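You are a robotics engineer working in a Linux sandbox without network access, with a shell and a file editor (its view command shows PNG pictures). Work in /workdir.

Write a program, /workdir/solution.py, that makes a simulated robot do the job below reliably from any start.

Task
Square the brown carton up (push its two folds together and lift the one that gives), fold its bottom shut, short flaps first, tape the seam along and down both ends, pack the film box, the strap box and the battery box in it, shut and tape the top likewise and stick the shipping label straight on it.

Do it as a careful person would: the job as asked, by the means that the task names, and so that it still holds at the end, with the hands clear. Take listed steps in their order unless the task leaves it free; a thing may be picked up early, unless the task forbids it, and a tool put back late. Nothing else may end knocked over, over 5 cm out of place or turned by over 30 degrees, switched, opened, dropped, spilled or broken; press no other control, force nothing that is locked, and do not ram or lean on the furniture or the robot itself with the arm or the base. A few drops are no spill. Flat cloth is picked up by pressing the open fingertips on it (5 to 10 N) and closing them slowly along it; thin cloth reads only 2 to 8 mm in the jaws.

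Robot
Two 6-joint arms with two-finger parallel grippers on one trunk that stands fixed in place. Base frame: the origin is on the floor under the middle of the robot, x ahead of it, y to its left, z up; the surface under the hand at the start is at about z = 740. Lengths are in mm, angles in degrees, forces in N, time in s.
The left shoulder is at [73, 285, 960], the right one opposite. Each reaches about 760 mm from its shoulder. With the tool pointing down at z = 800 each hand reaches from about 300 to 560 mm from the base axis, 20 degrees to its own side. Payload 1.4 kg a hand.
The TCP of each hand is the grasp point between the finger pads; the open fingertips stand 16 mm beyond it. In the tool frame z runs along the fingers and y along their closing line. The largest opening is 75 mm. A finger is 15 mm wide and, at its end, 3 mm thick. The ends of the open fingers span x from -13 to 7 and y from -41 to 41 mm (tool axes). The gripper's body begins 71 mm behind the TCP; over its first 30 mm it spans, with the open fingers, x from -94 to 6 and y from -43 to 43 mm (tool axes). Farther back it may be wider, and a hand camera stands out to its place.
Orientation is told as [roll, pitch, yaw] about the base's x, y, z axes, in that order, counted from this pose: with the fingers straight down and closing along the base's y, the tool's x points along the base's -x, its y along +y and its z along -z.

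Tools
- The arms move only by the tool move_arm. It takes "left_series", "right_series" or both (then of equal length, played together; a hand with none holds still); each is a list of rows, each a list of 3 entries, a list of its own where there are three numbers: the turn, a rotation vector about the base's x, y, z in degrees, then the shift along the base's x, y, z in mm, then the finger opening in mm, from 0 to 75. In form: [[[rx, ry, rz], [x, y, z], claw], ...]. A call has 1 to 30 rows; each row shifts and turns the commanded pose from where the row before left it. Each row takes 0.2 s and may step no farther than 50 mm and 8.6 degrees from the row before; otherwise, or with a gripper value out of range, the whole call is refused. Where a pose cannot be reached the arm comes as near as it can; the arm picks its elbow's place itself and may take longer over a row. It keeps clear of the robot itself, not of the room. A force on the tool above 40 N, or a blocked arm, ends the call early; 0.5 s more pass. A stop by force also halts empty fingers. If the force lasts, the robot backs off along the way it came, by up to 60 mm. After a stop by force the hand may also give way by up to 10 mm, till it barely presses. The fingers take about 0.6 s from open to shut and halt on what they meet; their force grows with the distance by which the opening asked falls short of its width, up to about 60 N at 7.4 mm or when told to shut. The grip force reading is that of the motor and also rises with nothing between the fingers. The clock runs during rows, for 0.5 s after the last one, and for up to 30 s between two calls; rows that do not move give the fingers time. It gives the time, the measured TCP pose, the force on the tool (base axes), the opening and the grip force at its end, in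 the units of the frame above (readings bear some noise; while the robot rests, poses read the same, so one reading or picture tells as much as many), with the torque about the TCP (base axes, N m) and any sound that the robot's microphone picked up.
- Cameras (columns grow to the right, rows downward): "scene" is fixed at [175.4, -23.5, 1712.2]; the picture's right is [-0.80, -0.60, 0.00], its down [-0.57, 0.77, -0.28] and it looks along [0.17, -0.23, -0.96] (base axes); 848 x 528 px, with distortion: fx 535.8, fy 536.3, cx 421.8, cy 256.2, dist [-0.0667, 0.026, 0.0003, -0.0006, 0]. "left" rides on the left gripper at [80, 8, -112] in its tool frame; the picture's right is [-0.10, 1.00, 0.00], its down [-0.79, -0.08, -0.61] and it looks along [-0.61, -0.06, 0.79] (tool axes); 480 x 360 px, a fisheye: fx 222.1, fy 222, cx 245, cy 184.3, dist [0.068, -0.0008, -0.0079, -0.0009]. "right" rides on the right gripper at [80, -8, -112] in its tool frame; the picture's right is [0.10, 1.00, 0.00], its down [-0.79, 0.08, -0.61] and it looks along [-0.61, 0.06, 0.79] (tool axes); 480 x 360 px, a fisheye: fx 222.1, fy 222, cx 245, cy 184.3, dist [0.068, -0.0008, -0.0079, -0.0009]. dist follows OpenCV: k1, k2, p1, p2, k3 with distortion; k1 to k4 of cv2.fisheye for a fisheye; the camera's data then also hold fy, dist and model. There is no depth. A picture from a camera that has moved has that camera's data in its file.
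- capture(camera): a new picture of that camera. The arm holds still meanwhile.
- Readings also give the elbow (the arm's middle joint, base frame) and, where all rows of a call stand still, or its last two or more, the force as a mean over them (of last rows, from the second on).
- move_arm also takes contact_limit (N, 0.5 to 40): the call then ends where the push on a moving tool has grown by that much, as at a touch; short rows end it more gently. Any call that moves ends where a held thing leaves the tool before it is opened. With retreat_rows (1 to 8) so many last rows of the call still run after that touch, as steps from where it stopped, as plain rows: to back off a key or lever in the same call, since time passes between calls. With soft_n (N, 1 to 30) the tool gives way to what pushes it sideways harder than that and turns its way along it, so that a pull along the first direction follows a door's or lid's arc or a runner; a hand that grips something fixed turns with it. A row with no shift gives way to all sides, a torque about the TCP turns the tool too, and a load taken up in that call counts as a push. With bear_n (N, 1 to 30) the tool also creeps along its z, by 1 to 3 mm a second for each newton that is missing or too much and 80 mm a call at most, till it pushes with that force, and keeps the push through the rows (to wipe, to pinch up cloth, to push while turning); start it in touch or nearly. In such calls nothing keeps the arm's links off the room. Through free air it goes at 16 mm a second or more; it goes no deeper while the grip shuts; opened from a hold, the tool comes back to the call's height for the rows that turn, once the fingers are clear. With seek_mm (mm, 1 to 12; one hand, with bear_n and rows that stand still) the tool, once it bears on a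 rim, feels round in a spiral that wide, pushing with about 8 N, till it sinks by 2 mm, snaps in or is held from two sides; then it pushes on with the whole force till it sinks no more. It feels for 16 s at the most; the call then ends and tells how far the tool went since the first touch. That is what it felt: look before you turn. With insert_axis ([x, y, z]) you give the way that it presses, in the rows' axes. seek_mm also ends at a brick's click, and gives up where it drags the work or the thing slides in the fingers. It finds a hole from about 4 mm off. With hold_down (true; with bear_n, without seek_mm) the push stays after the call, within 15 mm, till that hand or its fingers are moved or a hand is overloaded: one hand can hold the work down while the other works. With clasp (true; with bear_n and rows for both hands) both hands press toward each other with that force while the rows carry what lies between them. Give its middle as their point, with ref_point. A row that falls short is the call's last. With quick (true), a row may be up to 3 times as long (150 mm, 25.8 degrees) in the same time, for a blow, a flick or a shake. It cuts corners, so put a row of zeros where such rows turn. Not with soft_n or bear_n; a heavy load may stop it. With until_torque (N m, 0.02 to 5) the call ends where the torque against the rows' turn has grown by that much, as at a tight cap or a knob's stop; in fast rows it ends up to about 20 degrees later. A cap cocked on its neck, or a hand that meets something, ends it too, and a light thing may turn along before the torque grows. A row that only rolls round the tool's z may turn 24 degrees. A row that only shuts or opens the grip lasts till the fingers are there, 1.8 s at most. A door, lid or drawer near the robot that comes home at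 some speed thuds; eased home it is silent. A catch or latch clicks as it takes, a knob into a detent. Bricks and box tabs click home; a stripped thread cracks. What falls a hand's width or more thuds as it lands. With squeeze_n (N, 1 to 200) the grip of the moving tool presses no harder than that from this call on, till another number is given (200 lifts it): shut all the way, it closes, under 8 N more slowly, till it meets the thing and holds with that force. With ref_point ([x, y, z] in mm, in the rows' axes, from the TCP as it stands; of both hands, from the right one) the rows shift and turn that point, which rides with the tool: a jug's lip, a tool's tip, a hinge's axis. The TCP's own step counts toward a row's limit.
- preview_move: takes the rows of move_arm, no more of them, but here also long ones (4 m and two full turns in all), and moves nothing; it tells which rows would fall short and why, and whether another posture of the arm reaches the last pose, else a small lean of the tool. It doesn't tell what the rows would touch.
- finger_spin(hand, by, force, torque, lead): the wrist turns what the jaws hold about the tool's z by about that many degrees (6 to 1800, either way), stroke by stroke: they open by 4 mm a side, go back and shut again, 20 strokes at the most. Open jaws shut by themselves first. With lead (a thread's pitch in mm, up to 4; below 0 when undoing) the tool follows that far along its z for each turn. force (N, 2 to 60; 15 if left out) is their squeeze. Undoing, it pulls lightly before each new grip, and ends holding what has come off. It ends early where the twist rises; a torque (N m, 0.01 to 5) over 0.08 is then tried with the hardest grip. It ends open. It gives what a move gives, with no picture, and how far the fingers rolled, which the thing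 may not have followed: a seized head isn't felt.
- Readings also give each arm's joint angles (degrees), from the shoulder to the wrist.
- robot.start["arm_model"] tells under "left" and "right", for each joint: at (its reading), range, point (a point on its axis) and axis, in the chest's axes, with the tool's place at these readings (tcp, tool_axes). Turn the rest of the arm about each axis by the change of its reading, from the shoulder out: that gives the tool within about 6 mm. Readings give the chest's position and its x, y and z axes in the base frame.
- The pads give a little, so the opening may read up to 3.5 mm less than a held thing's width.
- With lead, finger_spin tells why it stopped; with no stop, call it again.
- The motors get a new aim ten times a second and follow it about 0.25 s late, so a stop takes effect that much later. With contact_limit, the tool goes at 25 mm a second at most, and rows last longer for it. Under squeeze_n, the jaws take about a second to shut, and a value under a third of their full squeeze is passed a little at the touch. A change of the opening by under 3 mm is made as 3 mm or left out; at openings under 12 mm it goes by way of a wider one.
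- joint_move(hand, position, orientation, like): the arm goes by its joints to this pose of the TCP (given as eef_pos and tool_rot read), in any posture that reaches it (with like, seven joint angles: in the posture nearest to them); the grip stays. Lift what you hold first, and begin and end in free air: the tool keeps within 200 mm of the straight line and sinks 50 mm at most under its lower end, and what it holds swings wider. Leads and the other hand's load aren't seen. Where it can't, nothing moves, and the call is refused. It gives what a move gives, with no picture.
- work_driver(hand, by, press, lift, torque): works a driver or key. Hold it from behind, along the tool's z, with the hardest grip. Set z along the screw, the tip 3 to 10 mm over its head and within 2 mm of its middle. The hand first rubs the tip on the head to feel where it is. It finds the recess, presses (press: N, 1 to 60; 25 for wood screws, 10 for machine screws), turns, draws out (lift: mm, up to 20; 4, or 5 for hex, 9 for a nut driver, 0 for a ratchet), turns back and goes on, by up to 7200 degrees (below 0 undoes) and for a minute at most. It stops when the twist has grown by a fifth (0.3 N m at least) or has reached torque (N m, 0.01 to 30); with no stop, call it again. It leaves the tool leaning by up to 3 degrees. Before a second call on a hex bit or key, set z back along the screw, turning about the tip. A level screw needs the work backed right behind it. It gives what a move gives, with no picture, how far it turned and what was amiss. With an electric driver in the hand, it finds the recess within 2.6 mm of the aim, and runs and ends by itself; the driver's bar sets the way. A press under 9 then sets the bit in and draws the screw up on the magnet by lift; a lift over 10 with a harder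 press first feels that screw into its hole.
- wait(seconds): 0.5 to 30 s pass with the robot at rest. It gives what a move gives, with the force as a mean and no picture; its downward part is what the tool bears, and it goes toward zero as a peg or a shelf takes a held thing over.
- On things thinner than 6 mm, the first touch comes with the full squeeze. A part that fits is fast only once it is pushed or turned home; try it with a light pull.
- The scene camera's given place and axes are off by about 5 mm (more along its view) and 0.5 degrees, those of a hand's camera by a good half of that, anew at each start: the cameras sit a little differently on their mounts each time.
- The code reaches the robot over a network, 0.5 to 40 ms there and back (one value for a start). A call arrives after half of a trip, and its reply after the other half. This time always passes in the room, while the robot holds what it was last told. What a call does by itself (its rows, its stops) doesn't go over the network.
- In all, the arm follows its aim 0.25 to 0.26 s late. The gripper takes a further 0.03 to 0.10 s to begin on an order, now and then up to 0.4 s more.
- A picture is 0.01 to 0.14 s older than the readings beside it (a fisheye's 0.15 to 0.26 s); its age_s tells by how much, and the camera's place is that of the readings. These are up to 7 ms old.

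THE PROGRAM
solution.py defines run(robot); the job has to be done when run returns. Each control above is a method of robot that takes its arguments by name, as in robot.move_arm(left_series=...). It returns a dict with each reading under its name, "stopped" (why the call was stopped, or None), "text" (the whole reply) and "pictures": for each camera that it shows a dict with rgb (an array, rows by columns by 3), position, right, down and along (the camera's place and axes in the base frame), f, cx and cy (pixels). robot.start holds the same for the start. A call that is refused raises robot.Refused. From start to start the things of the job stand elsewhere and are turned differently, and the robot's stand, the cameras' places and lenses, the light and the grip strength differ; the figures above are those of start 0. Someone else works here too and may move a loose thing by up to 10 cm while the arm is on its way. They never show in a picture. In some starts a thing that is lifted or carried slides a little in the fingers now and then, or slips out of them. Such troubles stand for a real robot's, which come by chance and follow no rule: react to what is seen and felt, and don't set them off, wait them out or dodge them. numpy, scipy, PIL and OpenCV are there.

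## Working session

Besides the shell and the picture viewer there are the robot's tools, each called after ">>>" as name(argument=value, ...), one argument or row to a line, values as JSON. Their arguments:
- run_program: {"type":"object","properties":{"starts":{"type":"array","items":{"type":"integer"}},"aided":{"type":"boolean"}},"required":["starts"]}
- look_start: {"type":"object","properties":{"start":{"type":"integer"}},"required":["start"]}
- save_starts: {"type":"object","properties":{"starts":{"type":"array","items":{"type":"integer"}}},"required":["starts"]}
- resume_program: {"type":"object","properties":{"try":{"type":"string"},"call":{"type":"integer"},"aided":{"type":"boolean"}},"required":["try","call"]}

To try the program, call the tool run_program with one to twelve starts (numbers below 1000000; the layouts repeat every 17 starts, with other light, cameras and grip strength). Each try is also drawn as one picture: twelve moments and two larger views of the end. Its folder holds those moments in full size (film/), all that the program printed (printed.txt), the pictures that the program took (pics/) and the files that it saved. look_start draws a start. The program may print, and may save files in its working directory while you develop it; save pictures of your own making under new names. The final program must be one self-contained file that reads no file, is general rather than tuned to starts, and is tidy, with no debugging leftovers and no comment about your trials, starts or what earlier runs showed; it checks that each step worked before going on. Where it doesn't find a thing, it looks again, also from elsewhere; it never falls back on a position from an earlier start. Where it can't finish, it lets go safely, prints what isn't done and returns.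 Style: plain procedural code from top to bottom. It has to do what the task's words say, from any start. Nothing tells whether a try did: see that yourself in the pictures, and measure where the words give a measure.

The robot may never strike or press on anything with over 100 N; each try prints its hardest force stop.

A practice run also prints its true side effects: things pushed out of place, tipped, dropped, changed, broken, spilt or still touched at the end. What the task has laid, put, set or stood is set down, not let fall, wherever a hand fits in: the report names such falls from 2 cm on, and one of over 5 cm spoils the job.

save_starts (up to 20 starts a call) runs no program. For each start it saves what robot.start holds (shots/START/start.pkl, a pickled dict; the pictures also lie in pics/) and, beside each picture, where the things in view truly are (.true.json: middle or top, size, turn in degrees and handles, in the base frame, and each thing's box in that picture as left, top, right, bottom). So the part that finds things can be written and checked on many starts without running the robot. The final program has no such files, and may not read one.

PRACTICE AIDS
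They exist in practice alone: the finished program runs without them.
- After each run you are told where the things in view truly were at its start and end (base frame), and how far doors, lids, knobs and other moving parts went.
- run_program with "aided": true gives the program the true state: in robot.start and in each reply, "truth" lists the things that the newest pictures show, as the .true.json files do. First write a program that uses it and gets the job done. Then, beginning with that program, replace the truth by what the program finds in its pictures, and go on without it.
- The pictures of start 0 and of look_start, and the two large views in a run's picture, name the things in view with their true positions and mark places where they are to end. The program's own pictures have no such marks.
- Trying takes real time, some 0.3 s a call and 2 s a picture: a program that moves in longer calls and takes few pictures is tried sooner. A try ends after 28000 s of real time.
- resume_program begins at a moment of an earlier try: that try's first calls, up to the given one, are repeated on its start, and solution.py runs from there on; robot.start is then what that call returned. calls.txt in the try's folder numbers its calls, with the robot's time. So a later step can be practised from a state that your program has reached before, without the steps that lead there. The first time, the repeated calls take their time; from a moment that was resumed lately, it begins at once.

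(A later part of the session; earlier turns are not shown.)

```bash
cd /workdir/w; sed -n 1,560p job.py
```

```text
from see import *  # DEV
from dbg import *  # DEV


# ------------------------------------------------------------------ looking round
GLANCES = {'left': [((330, -30, 910), (0, -40, -120)), ((390, 90, 980), (30, -10, -40)), ((430, 170, 900), (-30, -50, 0)),
                    ((420, 230, 920), (-50, 30, 30)), ((350, -240, 950), (-40, 30, 30))],
           'right': [((480, -360, 900), (-50, -40, 110)), ((320, -190, 930), (-10, 20, 110)), ((400, -450, 940), (-10, 0, 20)),
                     ((380, -290, 920), (50, 30, -70)), ((410, 20, 980), (20, -20, -60))]}
BOUNDS = {name: (-size[:2] / 2, size[:2] / 2, size[2]) for name, (colour, size) in BOXES.items()}
BOUNDS.update({'tape gun': ((-152, -60), (150, 62), 56), 'label': ((-57, -60), (85, 60), 75), 'carton': ((-79, -114), (79, 114), 181)})


def hand_balls(claw):
    """Balls (x, y, z, radius) that cover a hand, in its tool axes."""
    fingers = [(x, s * (claw / 2 + 2), z, r) for x, z, r in ((-3, 8, 6), (-15, -25, 10), (-35, -55, 18)) for s in (1, -1)]
    body = [(x, y, -88, 18) for x in (-78, -44, -10) for y in (-27, 27)] + [(-44, 0, -130, 40), (-44, 0, -166, 45)]
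    return np.array(fingers + body + [(40, 0, -122, 8), (80, 0, -112, 20)])


def outward(h, heading, radius, z, lean):
    return eased(h, at(vec(60, 300 * SIDE[h], z) + Rz(heading) @ vec(radius, 0, 0), rpy(0, -lean, heading)))


def parking(h, eye):
    """The heading and radius at which an arm hides least of the work from the scene camera."""
    work = np.vstack([block(range(300, 601, 50), range(-650, 301, 50), (760,)), block(range(300, 551, 25), range(-425, -49, 25), (745, 950))])
    rays = (work - eye) / np.linalg.norm(work - eye, axis=1, keepdims=True)

    def hidden(way):
        P = np.vstack([links(h, ik(h, *way[:2])[0])[0][1:5], way[0]])
        balls = np.vstack([np.linspace(a, b, 6) for a, b in zip(P, P[1:])]) - eye
        return np.sum(np.linalg.norm(np.cross(rays[:, None], balls), axis=2).min(1) < 85)

    return min(((heading * SIDE[h], radius) for heading in (100, 80, 120, 60, 40, 20, 0, -20, -40) for radius in (260, 190)),
               key=lambda p: hidden(outward(h, *p, 1070, 25)))


def park(*hands):
    ways = {h: outward(h, *S.parking[h], 1070, 25) for h in hands or HANDS}
    ways = {h: way for h, way in ways.items() if np.linalg.norm(S.aim[h][0] - way[0]) > 1}
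    if ways:
        travel(**ways)
        for h in ways: np.linalg.norm(lag(h)) > 12 and print('PARKLAG', h, I(lag(h)))  # DEV


def glance(h):
    move(rest=2, **{h: S.aim[h]})
    return take(h)


def views(*spots):
    """The scene camera's picture, then one from a hand over each of the spots."""
    park()
    yield take('scene')
    for h, spot in spots:
        travel(**{h: outward(h, azimuth(h, spot), 230, 1070, 18)})
        pic = glance(h)
        park(h)
        yield pic


def without(pic, name):
    """The picture with a thing blanked out, if its place is known."""
    if name not in S.things:
        return pic
    mask = np.zeros(pic['tones'].shape[:2])
    for solid in chain(*[solids for colour, solids in SHAPES[name][S.lies[name]]]):
        cv2.fillConvexPoly(mask, cv2.convexHull(project(pic, frame_of(S.things[name])(solid)).astype(np.int32)), 1)
    return dict(pic, tones=np.where(cv2.dilate(mask, np.ones((11, 11)))[..., None], np.float32(9), pic['tones']))


def spot(pic, name, lie, near, reach, turn):
    """Locates a loose thing. The label is hidden from the search for the box that has its colour."""
    return locate(without(pic, 'label') if name == 'strap box' else pic, SHAPES[name][lie], near, reach, turn)


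def find(*names):
    """Looks for loose things all over the table, and notes where and how they lie."""
    best = dict.fromkeys(names, 0.38)
    spots = [('left', (480, 100)), ('right', (460, -560)), ('right', (480, -100)), ('left', (480, 400))]
    for pic in views(*(spots[1:2] + spots if names == ('tape gun',) else spots)):
        for name in [name for name in names if best[name] < 0.64]:
            fits = {lie: spot(pic, name, lie, vec(480, -150, 0), 550, 90 if name in BOXES else 180) for lie in SHAPES[name]}
            lie, (place, quality) = max(fits.items(), key=lambda f: f[1][1])
            if place[0] < S.edge or name in BOXES and np.hypot(*(place - S.things.get(name, place))[:2]) > 250:
                quality -= 0.2
            versus(name, place, quality, pic, lie * (lie != 'face up'))  # DEV
            contradicts = best[name] > 0.38 and lie != S.lies[name]
            if quality > best[name] + 0.15 * contradicts:
                best[name], S.things[name], S.lies[name] = quality, place, lie
        if min(best.values()) >= 0.64:
            return
    for name in names:
        check(best[name] > 0.38, 'the %s is nowhere to be seen' % name)


def still_there(h, name):
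    """Looks at a thing from the hand that is about to take it, or else from afar, and notes where it is now."""
    before, way, pic = S.things[name], S.aim[h], glance(h)
    place, quality = spot(pic, name, S.lies[name], before, 120, 36)
    versus(name, place, quality, pic)  # DEV
    if quality > 0.35:
        S.things[name] = place
    else:
        find(name)
        travel(**{h: way})
    return (abs(S.things[name] - before) < (15, 15, 10)).all()


def bare(pic):
    """The part of the carton's outline in which the picture shows bare table."""
    z, radius = extent(S.shape)
    view = plan_view(pic, vec(*S.carton[:2], z), radius * 1.5 + 70, 2)
    return coloured(view['tones'], 'table')[paint(view, S.shape, S.carton) > 0].mean()


def see_carton(shapes):
    """Finds the carton again, and tells the key of the shape that suits it best.
    If another shape suits nearly as well in another place, a second view decides."""
    fits, pics = [(0.45, None, None)], (without(pic, 'tape gun') for pic in views(('right', S.carton), ('left', S.carton)))
    scene = next(pics)
    for pic in chain([scene], pics):
        for reach, turn in ((40, 12), (220, 48)):
            if fits[0][0] < 0.74:
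                fits += [(*locate(pic, shape, S.carton, reach, turn)[::-1], key) for key, shape in shapes.items()]
                fits.sort(key=lambda f: -f[0])
        if fits[0][2] is not None: versus('carton', fits[0][1], fits[0][0], pic, fits[0][2], shapes)  # DEV
        if fits[0][0] > 0.7:
            break
    quality, place, key = fits[0]
    check(key is not None, 'the carton is not to be seen as it should be')
    rivals = [f for f in fits if f[2] is not None and f[0] > quality - 0.08]
    if any(f[2] != key and np.hypot(*(f[1] - place)[:2]) > 15 for f in rivals):
        pic = next(pics, scene)
        print('   rivals', [(f[2], round(f[0], 2), round(fit(pic, shapes[f[2]], f[1], ())[1], 2)) for f in rivals])  # DEV
        quality, place, key = max(rivals, key=lambda f: f[0] + fit(pic, shapes[f[2]], f[1], ())[1])
    S.carton, S.shape = place, shapes[key]
    S.bare = bare(scene)
    return key


def see_standing():
    see_carton({'standing': standing_carton(S.hinge, **S.flaps)})


def approach(**ways):
    """Brings hands close to the carton, and makes sure that it is still in its place."""
    travel(**ways)
    more = bare(without(take('scene'), 'tape gun')) - S.bare
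    if more > 0.015: print('   bare', round(S.bare, 3), round(more, 3))  # DEV
    check(more < 0.04, 'the carton has moved')


def packed():
    return not any(name in S.things for name in BOXES)


def holds(h, low, high):
    return low < width(h) < high


def lag(h):
    """How far the fingertips are from where they are meant to be."""
    return fingertips(h) - S.aim[h][0] - 16 * S.aim[h][1][:, 2]


def survey():
    """Calibrates arms and cameras on the flat carton and the table's edges."""
    S.parking = {h: parking(h, np.array(S.robot.start['pictures']['scene']['position'])) for h in HANDS}
    S.errors = {name: np.zeros(len(spread)) for name, spread in SPREAD.items()}
    for _ in range(2):
        see_carton({0: FLAT_CARTON})
    pics, before = [take('scene')], S.carton
    S.height = 940
    for h, ways in GLANCES.items():
        for p, angles in ways:
            travel(**{h: at(p, rpy(*angles), claw=0)})
            pics.append(glance(h))
        park(h)
    S.height = 1010
    see_carton({0: FLAT_CARTON})
    check(abs(S.carton - before).max() < 3, 'the carton has moved')
    marks, disagreement = calibrate(pics, np.r_[before, table_edges(pics[0])])
    print('calibration', marks, disagreement)  # DEV
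    S.carton, S.edge = marks[:3], marks[3]
    for h in HANDS:
        S.aim[h] = (*pose(h), np.zeros(6), None)
    check(disagreement < 1, 'the cameras do not agree')


def find_things():
    find('label', 'tape gun', *BOXES)
    S.gun_home = S.things['tape gun']


# ------------------------------------------------------------------ keeping clear
def room(points, radii=0, handled='carton'):
    """The least distance of these balls from the things on the table, but for the one that is handled."""
    least = 200
    for name, place in dict(S.things, carton=S.carton).items():
        if name != handled:
            low, high, height = BOUNDS[name]
            local = (points - vec(*place[:2], TABLE)) @ Rz(place[2])
            beyond = local - np.clip(local, (*low, 0), (*high, height))
            least = min(least, (np.linalg.norm(beyond, axis=1) - radii).min())
    return least


def off_trunk(way):
    """By how many mm a hand keeps clear of the robot's trunk."""
    balls = hand_balls(0)
    x, y, z = (way[0] + balls[:, :3] @ way[1].T).T
    return np.max([x - balls[:, 3] - 172, abs(y) - 330, z - 1000], axis=0).min()


def leeway(h, way, handled='carton'):
    """How freely a hand takes up a waypoint: mm from things, or the like from the ends of its joints."""
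    q, degrees = ik(h, *way[:2])
    balls = hand_balls(75 if way[3] is None else way[3])
    points = np.vstack([way[0] + balls[:, :3] @ way[1].T, links(h, q)[0][3]])
    return min(room(points, np.r_[balls[:, 3], 48], handled), 2 * degrees + 6, off_trunk(way))


# ------------------------------------------------------------------ squaring the carton up
def backstop(place, push=0, down=0, up=0):
    """The shut left fingers on the table, as a stop for the fold that stays down."""
    Z = Rz(place[2])
    way = tip(frame_of(place, TABLE)(-15, 120 + up / 5, 1 + up), Z @ rpy(-26, -15), Z @ vec(0, -push, -down), 0)
    return eased('left', way, place[2])


def lifter(place, angle, push=0, out=0, up=0):
    """The shut right fingers against the fold that gives, when the side walls are at that angle."""
    Z, dip, lead = Rz(place[2]), angle * 0.6, np.interp(angle, (2, 10, 60, 75), (-2, 6, 6, 1))
    p = frame_of(place, TABLE)(-15, -109 - 150 * cos(angle) - out, 150 * sin(angle) + lead + up)
    R = Z @ rpy(np.interp(angle, (30, 75), (7, -5)), -15 - angle / 10)
    return eased('right', tip(p, R, Z @ vec(0, cos(dip), -sin(dip)) * push, 0), place[2])


def astride(place, angle, roll, up, across=0, claw=50):
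    """The open right fingers astride the upper right fold."""
    R = Rz(place[2]) @ rpy(roll, -15)
    drop = claw * R[2, 1]
    y = -110 - 150 * cos(angle) + min(drop * cos(angle) / sin(angle), 10) + across
    p = frame_of(place, TABLE)(-15, y, 8 + 150 * sin(angle) - drop + up)
    return eased('right', tip(p, R, claw=claw, side=-claw / 2), place[2])


def squaring_place():
    outline = np.vstack([block((-126, 126), np.linspace(-260, 110, 12), (0,)), block(np.linspace(-126, 126, 9), (-260, 110), (0,))])

    def merit(place):
        W = frame_of(place, TABLE)
        ways = [('left', backstop(place)), ('right', lifter(place, 2, out=20)), ('right', by_flap(W(-51, 0, 156), place[2], 35))]
        return min([room(W(outline)) - 25] + [leeway(h, way) for h, way in ways] + [12]) - abs(place[1] + 150) / 40 - abs(place[2]) / 8

    x = np.clip(S.edge + 270, 420, 445)
    return max((vec(x, y, yaw) for y in range(-100, -330, -10) for yaw in range(-20, 21, 5)), key=merit)


def slide_flat_carton(goal):
    a, b = [frame_of(place, 750)(np.clip(310 - S.carton[0], 0, 40), -75, 0) for place in (S.carton, goal)]
    turn = goal[2] - S.carton[2]
    start = eased('right', tip(a, rpy(0, -8, azimuth('right', a) - turn / 2), claw=75))[1]
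    drag = unit(b - a + 1e-3) * 4
    approach(right=eased('right', tip(a + 50 * UP, start, claw=75)))
    move(speed=12, rest=2, right=[tip(a, start), tip(a, start, -9 * UP)])
    move(speed=15, turn=3, rest=2, right=[tip(a, start, drag - 9 * UP), tip(b, Rz(turn) @ start, drag - 9 * UP)])
    show('right')  # DEV
    move(speed=15, right=tip(b + 50 * UP, Rz(turn) @ start))
    S.carton = goal


def raise_fold(place):
    """Pushes the two folds together and lifts the one that gives. If the whole carton tilts instead, pushes harder."""
    approach(left=backstop(place, up=55), right=lifter(place, 2, out=22, up=55))
    move(speed=12, left=backstop(place, up=14), right=lifter(place, 2, out=20, up=14))
    move(speed=3, rest=2, left=backstop(place), right=lifter(place, 2, out=20))
    show()  # DEV
    for hardest in (26, 30, 33):
        for angle, push in ((2, 5), (2, hardest), (10, hardest), (20, 16), (30, 12), (45, 8), (55, 7)):
            with suppress(Trouble):
                move(speed=6, turn=3, rest=1, left=backstop(place, 0.7 * push, 3 + push / 5), right=lifter(place, angle, push))
            if angle in (10, 55): show()  # DEV
        if (fingertips('right') - S.aim['right'][0]) @ Rz(place[2])[:, 1] > -15:
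            move(speed=6, turn=3, rest=3, left=backstop(place, 3, 4), right=lifter(place, 75, 5))
            move(speed=12, right=[lifter(place, 55), lifter(place, 35), lifter(place, 25, out=30, up=10)])
            return
        move(speed=8, rest=1, right=[lifter(place, 25, 8), lifter(place, 2, 5)])
    raise Trouble('the fold does not give')


def fold_over(place):
    """Folds the tube far over the other way and holds it there, so that it springs back to square."""
    W, Z = frame_of(place, TABLE), Rz(place[2])
    move(speed=20, right=[shifted('right', 70 * UP), astride(place, 25, 35, 75, -22, 72)])
    move(speed=12, rest=1, right=astride(place, 25, 35, 0, -22, 72))
    stages = (30, 35, 3, 0), (45, 35, 8, 10), (60, 32, 12, 15), (75, 30, 12, 15), (90, 30, 3, 15), (102, 28, -10, 10)
    move(speed=10, rest=1, right=[astride(place, *stage) for stage in stages])
    move(speed=15, left=[eased('left', tip(W(-30, 200, 110), Z @ rpy(-40, -15))), eased('left', tip(W(-80, 330, 170), Z @ rpy(-20, -15)))])
    move(speed=8, rest=1, right=[astride(place, *stage) for stage in ((115, 25, -12, 5), (130, 20, -12), (135, 15, -20))])
    wait(25)
    show('right'); shot('135')  # DEV
    stages = (130, 15, 5), (115, 15, 10, -5), (100, 15, 15, -10), (80, 25, 25, -25), (70, 25, 70, -45)
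    move(speed=10, right=[astride(place, *stage) for stage in stages])


def square_up():
    shapes = {0: FLAT_CARTON, **{angle: lying_carton(angle) for angle in (20, 35, 50, 70, 80, 85, 90, 95, 100)}}
    goal, S.angle = squaring_place(), see_carton(shapes)
    print('squaring place', goal)  # DEV
    for _ in range(3):
        if S.angle == 0 and (abs(S.carton - goal) > (15, 12, 6)).any():
            slide_flat_carton(goal)
            S.angle = see_carton(shapes)
    if S.angle == 0:
        raise_fold(S.carton)
    elif S.angle < 80:
        approach(left=backstop(S.carton, up=55), right=astride(S.carton, 25, 35, 75, -22, 72))
        move(speed=5, rest=1, left=[backstop(S.carton), backstop(S.carton, 3, 4)])
    if S.angle < 80:
        fold_over(S.carton)
        S.angle = see_carton(shapes)
    check(S.angle >= 80, 'it does not stay open')


def by_flap(hinge, yaw, slope, bend=None, claw=None):
    """The right hand on the long flap that has this hinge; at slope 90 it comes from above."""
    Q = Rz(yaw) @ Ry(slope)
    return at(hinge - Rz(yaw) @ Ry(slope if bend is None else bend) @ vec(54, 0, 0), frame(Q @ Rz(20)[:, 0], y=Q @ UP), claw=claw)


def stand_up():
    """Lifts the tube by its near upper flap and stands it on its far end."""
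    S.hinge, S.flaps = 917, dict(far=0, near=0, short=0)
    shapes = {'lying': lying_carton(S.angle), 'standing': standing_carton(S.hinge)}
    if see_carton(shapes) == 'standing':
        return
    find(*BOXES)
    S.work = goal = work_place()
    yaw = S.carton[2]
    print('work place', goal)  # DEV
    hinge = frame_of(S.carton, TABLE)(-51, -75 * cos(S.angle), 6 + 150 * sin(S.angle))
    way = by_flap(hinge, yaw, 35, 0, 75)
    approach(right=at(way[0] - 60 * way[1][:, 2] + 20 * UP, way[1], claw=75))
    move(speed=15, rest=1, right=way)
    for claw, bend, up in ((40, 5, 0), (24, 15, 4), (14, 25, 6), (0, 35, 8)):
        with suppress(Trouble):
            move(rest=1, right=by_flap(hinge + up * UP, yaw, 35, bend, claw))
    grip(right=0)
    show('right')  # DEV
    check(holds('right', 1, 10), 'the flap is not in the fingers')

    def tilted(angle, up):
        return eased('right', by_flap(vec(goal[0] - 79, goal[1], TABLE + up) + Ry(angle) @ vec(-177, 0, 156), 0, 80), 0)

    S.height = 1070
    move(speed=15, turn=4, rest=2, right=[by_flap(hinge + 70 * UP, yaw, 55), tilted(68, 25)])
    S.carton = goal
    move(speed=10, rest=2, right=[tilted(69, -4), tilted(78, -4), tilted(88, -4)])
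    show('right'); shot('stand')  # DEV
    grip(right=40)
    move(right=eased('right', shifted('right', -60 * S.aim['right'][1][:, 2])))
    check(see_carton(shapes) == 'standing', 'it has fallen back')


# ------------------------------------------------------------------ folding the flaps
def at_short_flap(h, place, inward, up, lean, claw=75, push=(0, 0)):
    """The inner of the open fingers at a short flap, the outer one outside its wall. It pushes inward and down."""
    p = frame_of(place, S.hinge - 4)(-10, SIDE[h] * (110 - inward), up)
    force = -Rz(place[2]) @ vec(0, SIDE[h] * push[0], push[1])
    ways = [eased(h, tip(p, rpy(-SIDE[h] * (lean + more), -20, place[2]), force, claw, -SIDE[h] * (claw / 2 + 2)), place[2])
            for more in (0, 5, 10, 15)]
    return next((way for way in ways if margin(h, way) > 4), ways[-1])


def fold_short_flaps():
    """Folds both in at once, and squeezes them toward their walls so far that they spring back to level.
    A flap that a packed box stops early is held for longer, so that it springs back less."""
    def both(*stages, hands=HANDS):
        return together(*[{h: at_short_flap(h, S.carton, *stage) for h in hands} for stage in stages])

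    def arc(angle, lean):
        return 54 * sin(angle), 54 * cos(angle), lean, 75, (1 + angle / 30) * vec(cos(angle), sin(angle))

    see_standing()
    approach(**{h: at_short_flap(h, S.carton, -30, 100, 25) for h in HANDS})
    move(speed=15, **both((-25, 55, 25)))
    move(speed=10, **both((-5, 54, 25), arc(20, 25), arc(45, 25), arc(70, 20), arc(95, 15), (40, -35, 12, 75, (0, 2))))
    show(); shot('arc')  # DEV
    move(speed=8, rest=2, options=dict(squeeze_n=16), **both((35, -38, 10, 50, (0, 2)), (20, -36, 8, 20, (0, 2))))
    wait(6)
    show(); shot('short')  # DEV
    astride_walls = lag('left')[1] - lag('right')[1] < 18
    squeezed = all(holds(h, 10, 46 if packed() else 27) and lag(h)[2] < 20 for h in HANDS)
    stopped = [h for h in HANDS if packed() and width(h) > 28]
    for hands in ([h for h in HANDS if h not in stopped], stopped):
        if hands is stopped and stopped:
            wait(30)
            show(); shot('held')  # DEV
        if hands:
            stages = (35, -30, 12, 60), (38, 10, 15), (20, 50, 20), (-10, 110, 25)
            move(speed=15, options=dict(squeeze_n=200), **both(*stages, hands=hands))
    check(astride_walls and squeezed, 'they do not go down far enough')
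    S.flaps['short'] = 90


def at_long_flap(place, side, angle, out=0, down=0, claw=None):
    """The left hand at the left corner of the far (side 1) or near long flap, folded in by that angle."""
    Q = Rz(place[2]) @ Ry(-side * angle)
    R = Q @ frame((0, -cos(8), -sin(8)), x=(0, sin(8), -cos(8)))
    return at(frame_of(place, S.hinge)(side * 77, 0, 0) + Q @ vec(0, 100, 58) - out * R[:, 2], R, push=-down * UP, claw=claw)


def fold_long_flap(flap, side):
    """Takes a long flap by its corner and rolls it down. It springs back by less than half the way."""
    see_standing()
    approach(left=at_long_flap(S.carton, side, S.flaps[flap], 60, claw=60))
    move(speed=15, rest=1, left=at_long_flap(S.carton, side, S.flaps[flap]))
    grip(3, left=0)
    check(holds('left', 1, 7), 'it is not in the fingers')
    for angle in (35, 55, 68, 80):
        if angle > S.flaps[flap] and np.linalg.norm(lag('left')) < 14:
            move(speed=15, turn=5, left=at_long_flap(S.carton, side, angle, down=2 + angle / 25))
            S.flaps[flap] = 0.57 * angle
    show('left'); shot('down')  # DEV
    folded = np.linalg.norm(lag('left')) < 14
    if folded:
        wait(6)
    move(speed=15, turn=5, left=at_long_flap(S.carton, side, S.flaps[flap] + 4, down=1))
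    grip(2, left=25)
    move(speed=20, left=at_long_flap(S.carton, side, S.flaps[flap] + 4, 60))
    if not folded and flap == 'far':
        fold_short_flaps()
    check(folded, 'it jams on the short flaps')


# ------------------------------------------------------------------ taping
GUN_LEAN = 15


def gun_point(along, left):
    """A point of the gun, in the axes of the hand that holds it."""
    return vec((along + 60) * cos(GUN_LEAN), -(left + 17), (along + 60) * sin(GUN_LEAN))


def at_handle(place, up=0, claw=None):
    u = Rz(place[2])[:, 0]
    return at(frame_of(place, 769 + up)(-60, -17, 0), frame(u * sin(GUN_LEAN) - UP * cos(GUN_LEAN), x=u), claw=claw)


def over_gun(place, claw=None):
    p, R = at_handle(place, 120)[:2]
    inward = Rz(azimuth('right', p)) @ vec(-10, 0, 0)
    ways = [at(p + k * inward, R, claw=claw) for k in range(5)]
    return next((way for way in ways if margin('right', way) > 4), ways[-1])


def gun_reach(place):
    return min(margin('right', at_handle(place, up)) for up in (0, 70))


def swivelled(place):
    """The gun's place once the closing jaws have turned it about its handle as far as the wrist needs."""
    handle = frame_of(place)(-60, -17, 0)
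    places = [vec(*(handle - Rz(yaw) @ vec(-60, -17, 0))[:2], yaw) for yaw in place[2] + np.arange(16)]
    return next((p for p in places if gun_reach(p) > 1.5), max(places, key=gun_reach))


def handy(place):
    """The nearest place toward the right arm's base at which the gun is in easy reach."""
    places = [place - Rz(azimuth('right', place)) @ vec(inward, 0, 0) for inward in range(0, 140, 10)]
    return next((p for p in places if gun_reach(swivelled(p)) > 1.5 and np.hypot(*(p[:2] - (60, -300))) < 570), place)


def tip_gun_over():
    """Takes a gun that stands on its edge by its handle, and tips it until it comes to lie flat."""
    def ways(turn, lean, roll):
        side = np.sign(roll)
        edge, stages = vec(0, -24 * side, 0), ((roll, 0, 80), (roll, 0, 0), (45 * side, 30, 0), (50 * side, 50, 0))
        return [at(frame_of(place, TABLE + up)(edge + Rx(tipped * side) @ (handle - edge)),
                   Rz(place[2]) @ Rx(rolled) @ Ry(-lean) @ rpy(0, 0, turn)) for rolled, tipped, up in stages]

    def merit(how):
        lying = frame_of(place, TABLE + 25)(20, -80 * np.sign(how[2]), 0)
        free = room(lying[None], 50, 'tape gun'), lying[0] - S.edge
        return min(*[leeway('right', way, 'tape gun') for way in ways(*how)], *free, 15) - abs(how[1]) / 10 - abs(how[2]) / 20

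    place, corners = S.things['tape gun'], SHAPES['tape gun'][S.lies['tape gun']][1][1][0]
    handle = 0.3 * corners[:4].mean(0) + 0.7 * corners[4:].mean(0) - TABLE * UP
    how = max(product((0, 180), (-15, 0, 20, 40), (-45, -25, -10, 10, 25, 45)), key=merit)
    print('tip gun', how, round(merit(how)))  # DEV
    check(merit(how) > -20, 'the tape gun is out of reach')
    above, down, *tipping = ways(*how)
    travel(right=at(*above[:2], claw=75))
    move(speed=15, rest=1, right=down)
    grip(4, right=0)
    show('right'); rel('edge')  # DEV
    move(speed=10, turn=4, rest=2, right=tipping)
    show('right'); rel('tipped')  # DEV
    grip(4, right=75)
    move(speed=15, right=eased('right', shifted('right', 30 * UP - 70 * S.aim['right'][1][:, 2])))


def draw_gun_nearer():
    """Draws the shut fingers across the handle of a gun that lies far off, toward the arm's base."""
    def way(outside, z):
        p = frame_of(place, z)(-80, outside * np.copysign(1, sin(azimuth('right', place) - place[2])), 0)
        return eased('right', tip(p, rpy(0, 0, azimuth('right', p)), claw=0))

    place = S.things['tape gun']
    check(leeway('right', way(60, 757), 'tape gun') > -5, 'the tape gun is out of reach')
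    travel(right=way(60, 757))
    move(speed=8, rest=3, right=way(-70, 757))
    move(right=way(-70, 900))


def across_handle(place, turn, along, left, z, lean=0, claw=None):
    """The right hand across the gun's handle, leaning along it as far as its reach asks."""
    R = Rz(place[2]) @ Ry(-lean) @ rpy(0, 0, turn)
    outward = place[2] + 180 * (cos(place[2] - azimuth('right', place)) < 0)
    return eased('right', at(frame_of(place, z)(along, left, 0), R, claw=claw), outward)


def fetch_gun_back(goal):
    """Lifts a gun that has fallen, lets it swing down in loose fingers, and lays it face up near the goal."""
    def taking(turn, up=0, claw=None):
        return across_handle(S.things['tape gun'], turn, -92, 17 if face_down else -17, 763 + up, claw=claw)

    def laying(turn, more):
        stages = (20, 1000, 55), (20, 945, 55), (-35, 900, 45), (-75, 835, 25), (-92, 769, 5), (-92, 880, 5)
        return [across_handle(goal + (0, -2 * more, more), turn + 180 * face_down, along, -17, z, lean) for along, z, lean in stages]

    def merit(how):
        ways = taking(how[0]), taking(how[0], 110), *laying(*how)
        return min(*[leeway('right', way, 'tape gun') for way in ways], 12) - how[1] / 20

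    face_down = S.lies['tape gun'] == 'face down'
    turn, more = max(((turn, more) for turn in (0, 180) for more in range(0, 50, 10)), key=merit)
    print('fetch gun', face_down, turn, more, round(merit((turn, more))))  # DEV
    if merit((turn, more)) < -10:
        return draw_gun_nearer()
    travel(right=taking(turn, 110, 75))
    check(still_there('right', 'tape gun'), 'the tape gun has moved')
    move(speed=15, rest=1, right=taking(turn))
    move(rest=7, options=dict(squeeze_n=18), right=taking(turn, claw=0))
    check(holds('right', 18, 30), 'the tape gun is not in the fingers')
    S.load['right'] = (5, vec(0, 0, 100))
    yaws = S.things['tape gun'][2] + turn, goal[2] + more + turn + 180 * face_down
    hanging = [at((285, -510, 998), rpy(0, 0, yaw)) for yaw in yaws]
    move(speed=12, turn=4, swing=True, rest=2, right=[taking(turn, 110), hanging[0]])
    rel('hang')  # DEV
    move(rest=5, options=dict(squeeze_n=200), right=hanging[0])
    move(speed=15, turn=5, swing=True, right=[hanging[1], laying(turn, more)[0]])
    rel('over')  # DEV
    S.load['right'] = None
    move(speed=10, turn=4, rest=1, right=laying(turn, more)[1:-1])
    rel('laid')  # DEV
    grip(3, right=60)
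```

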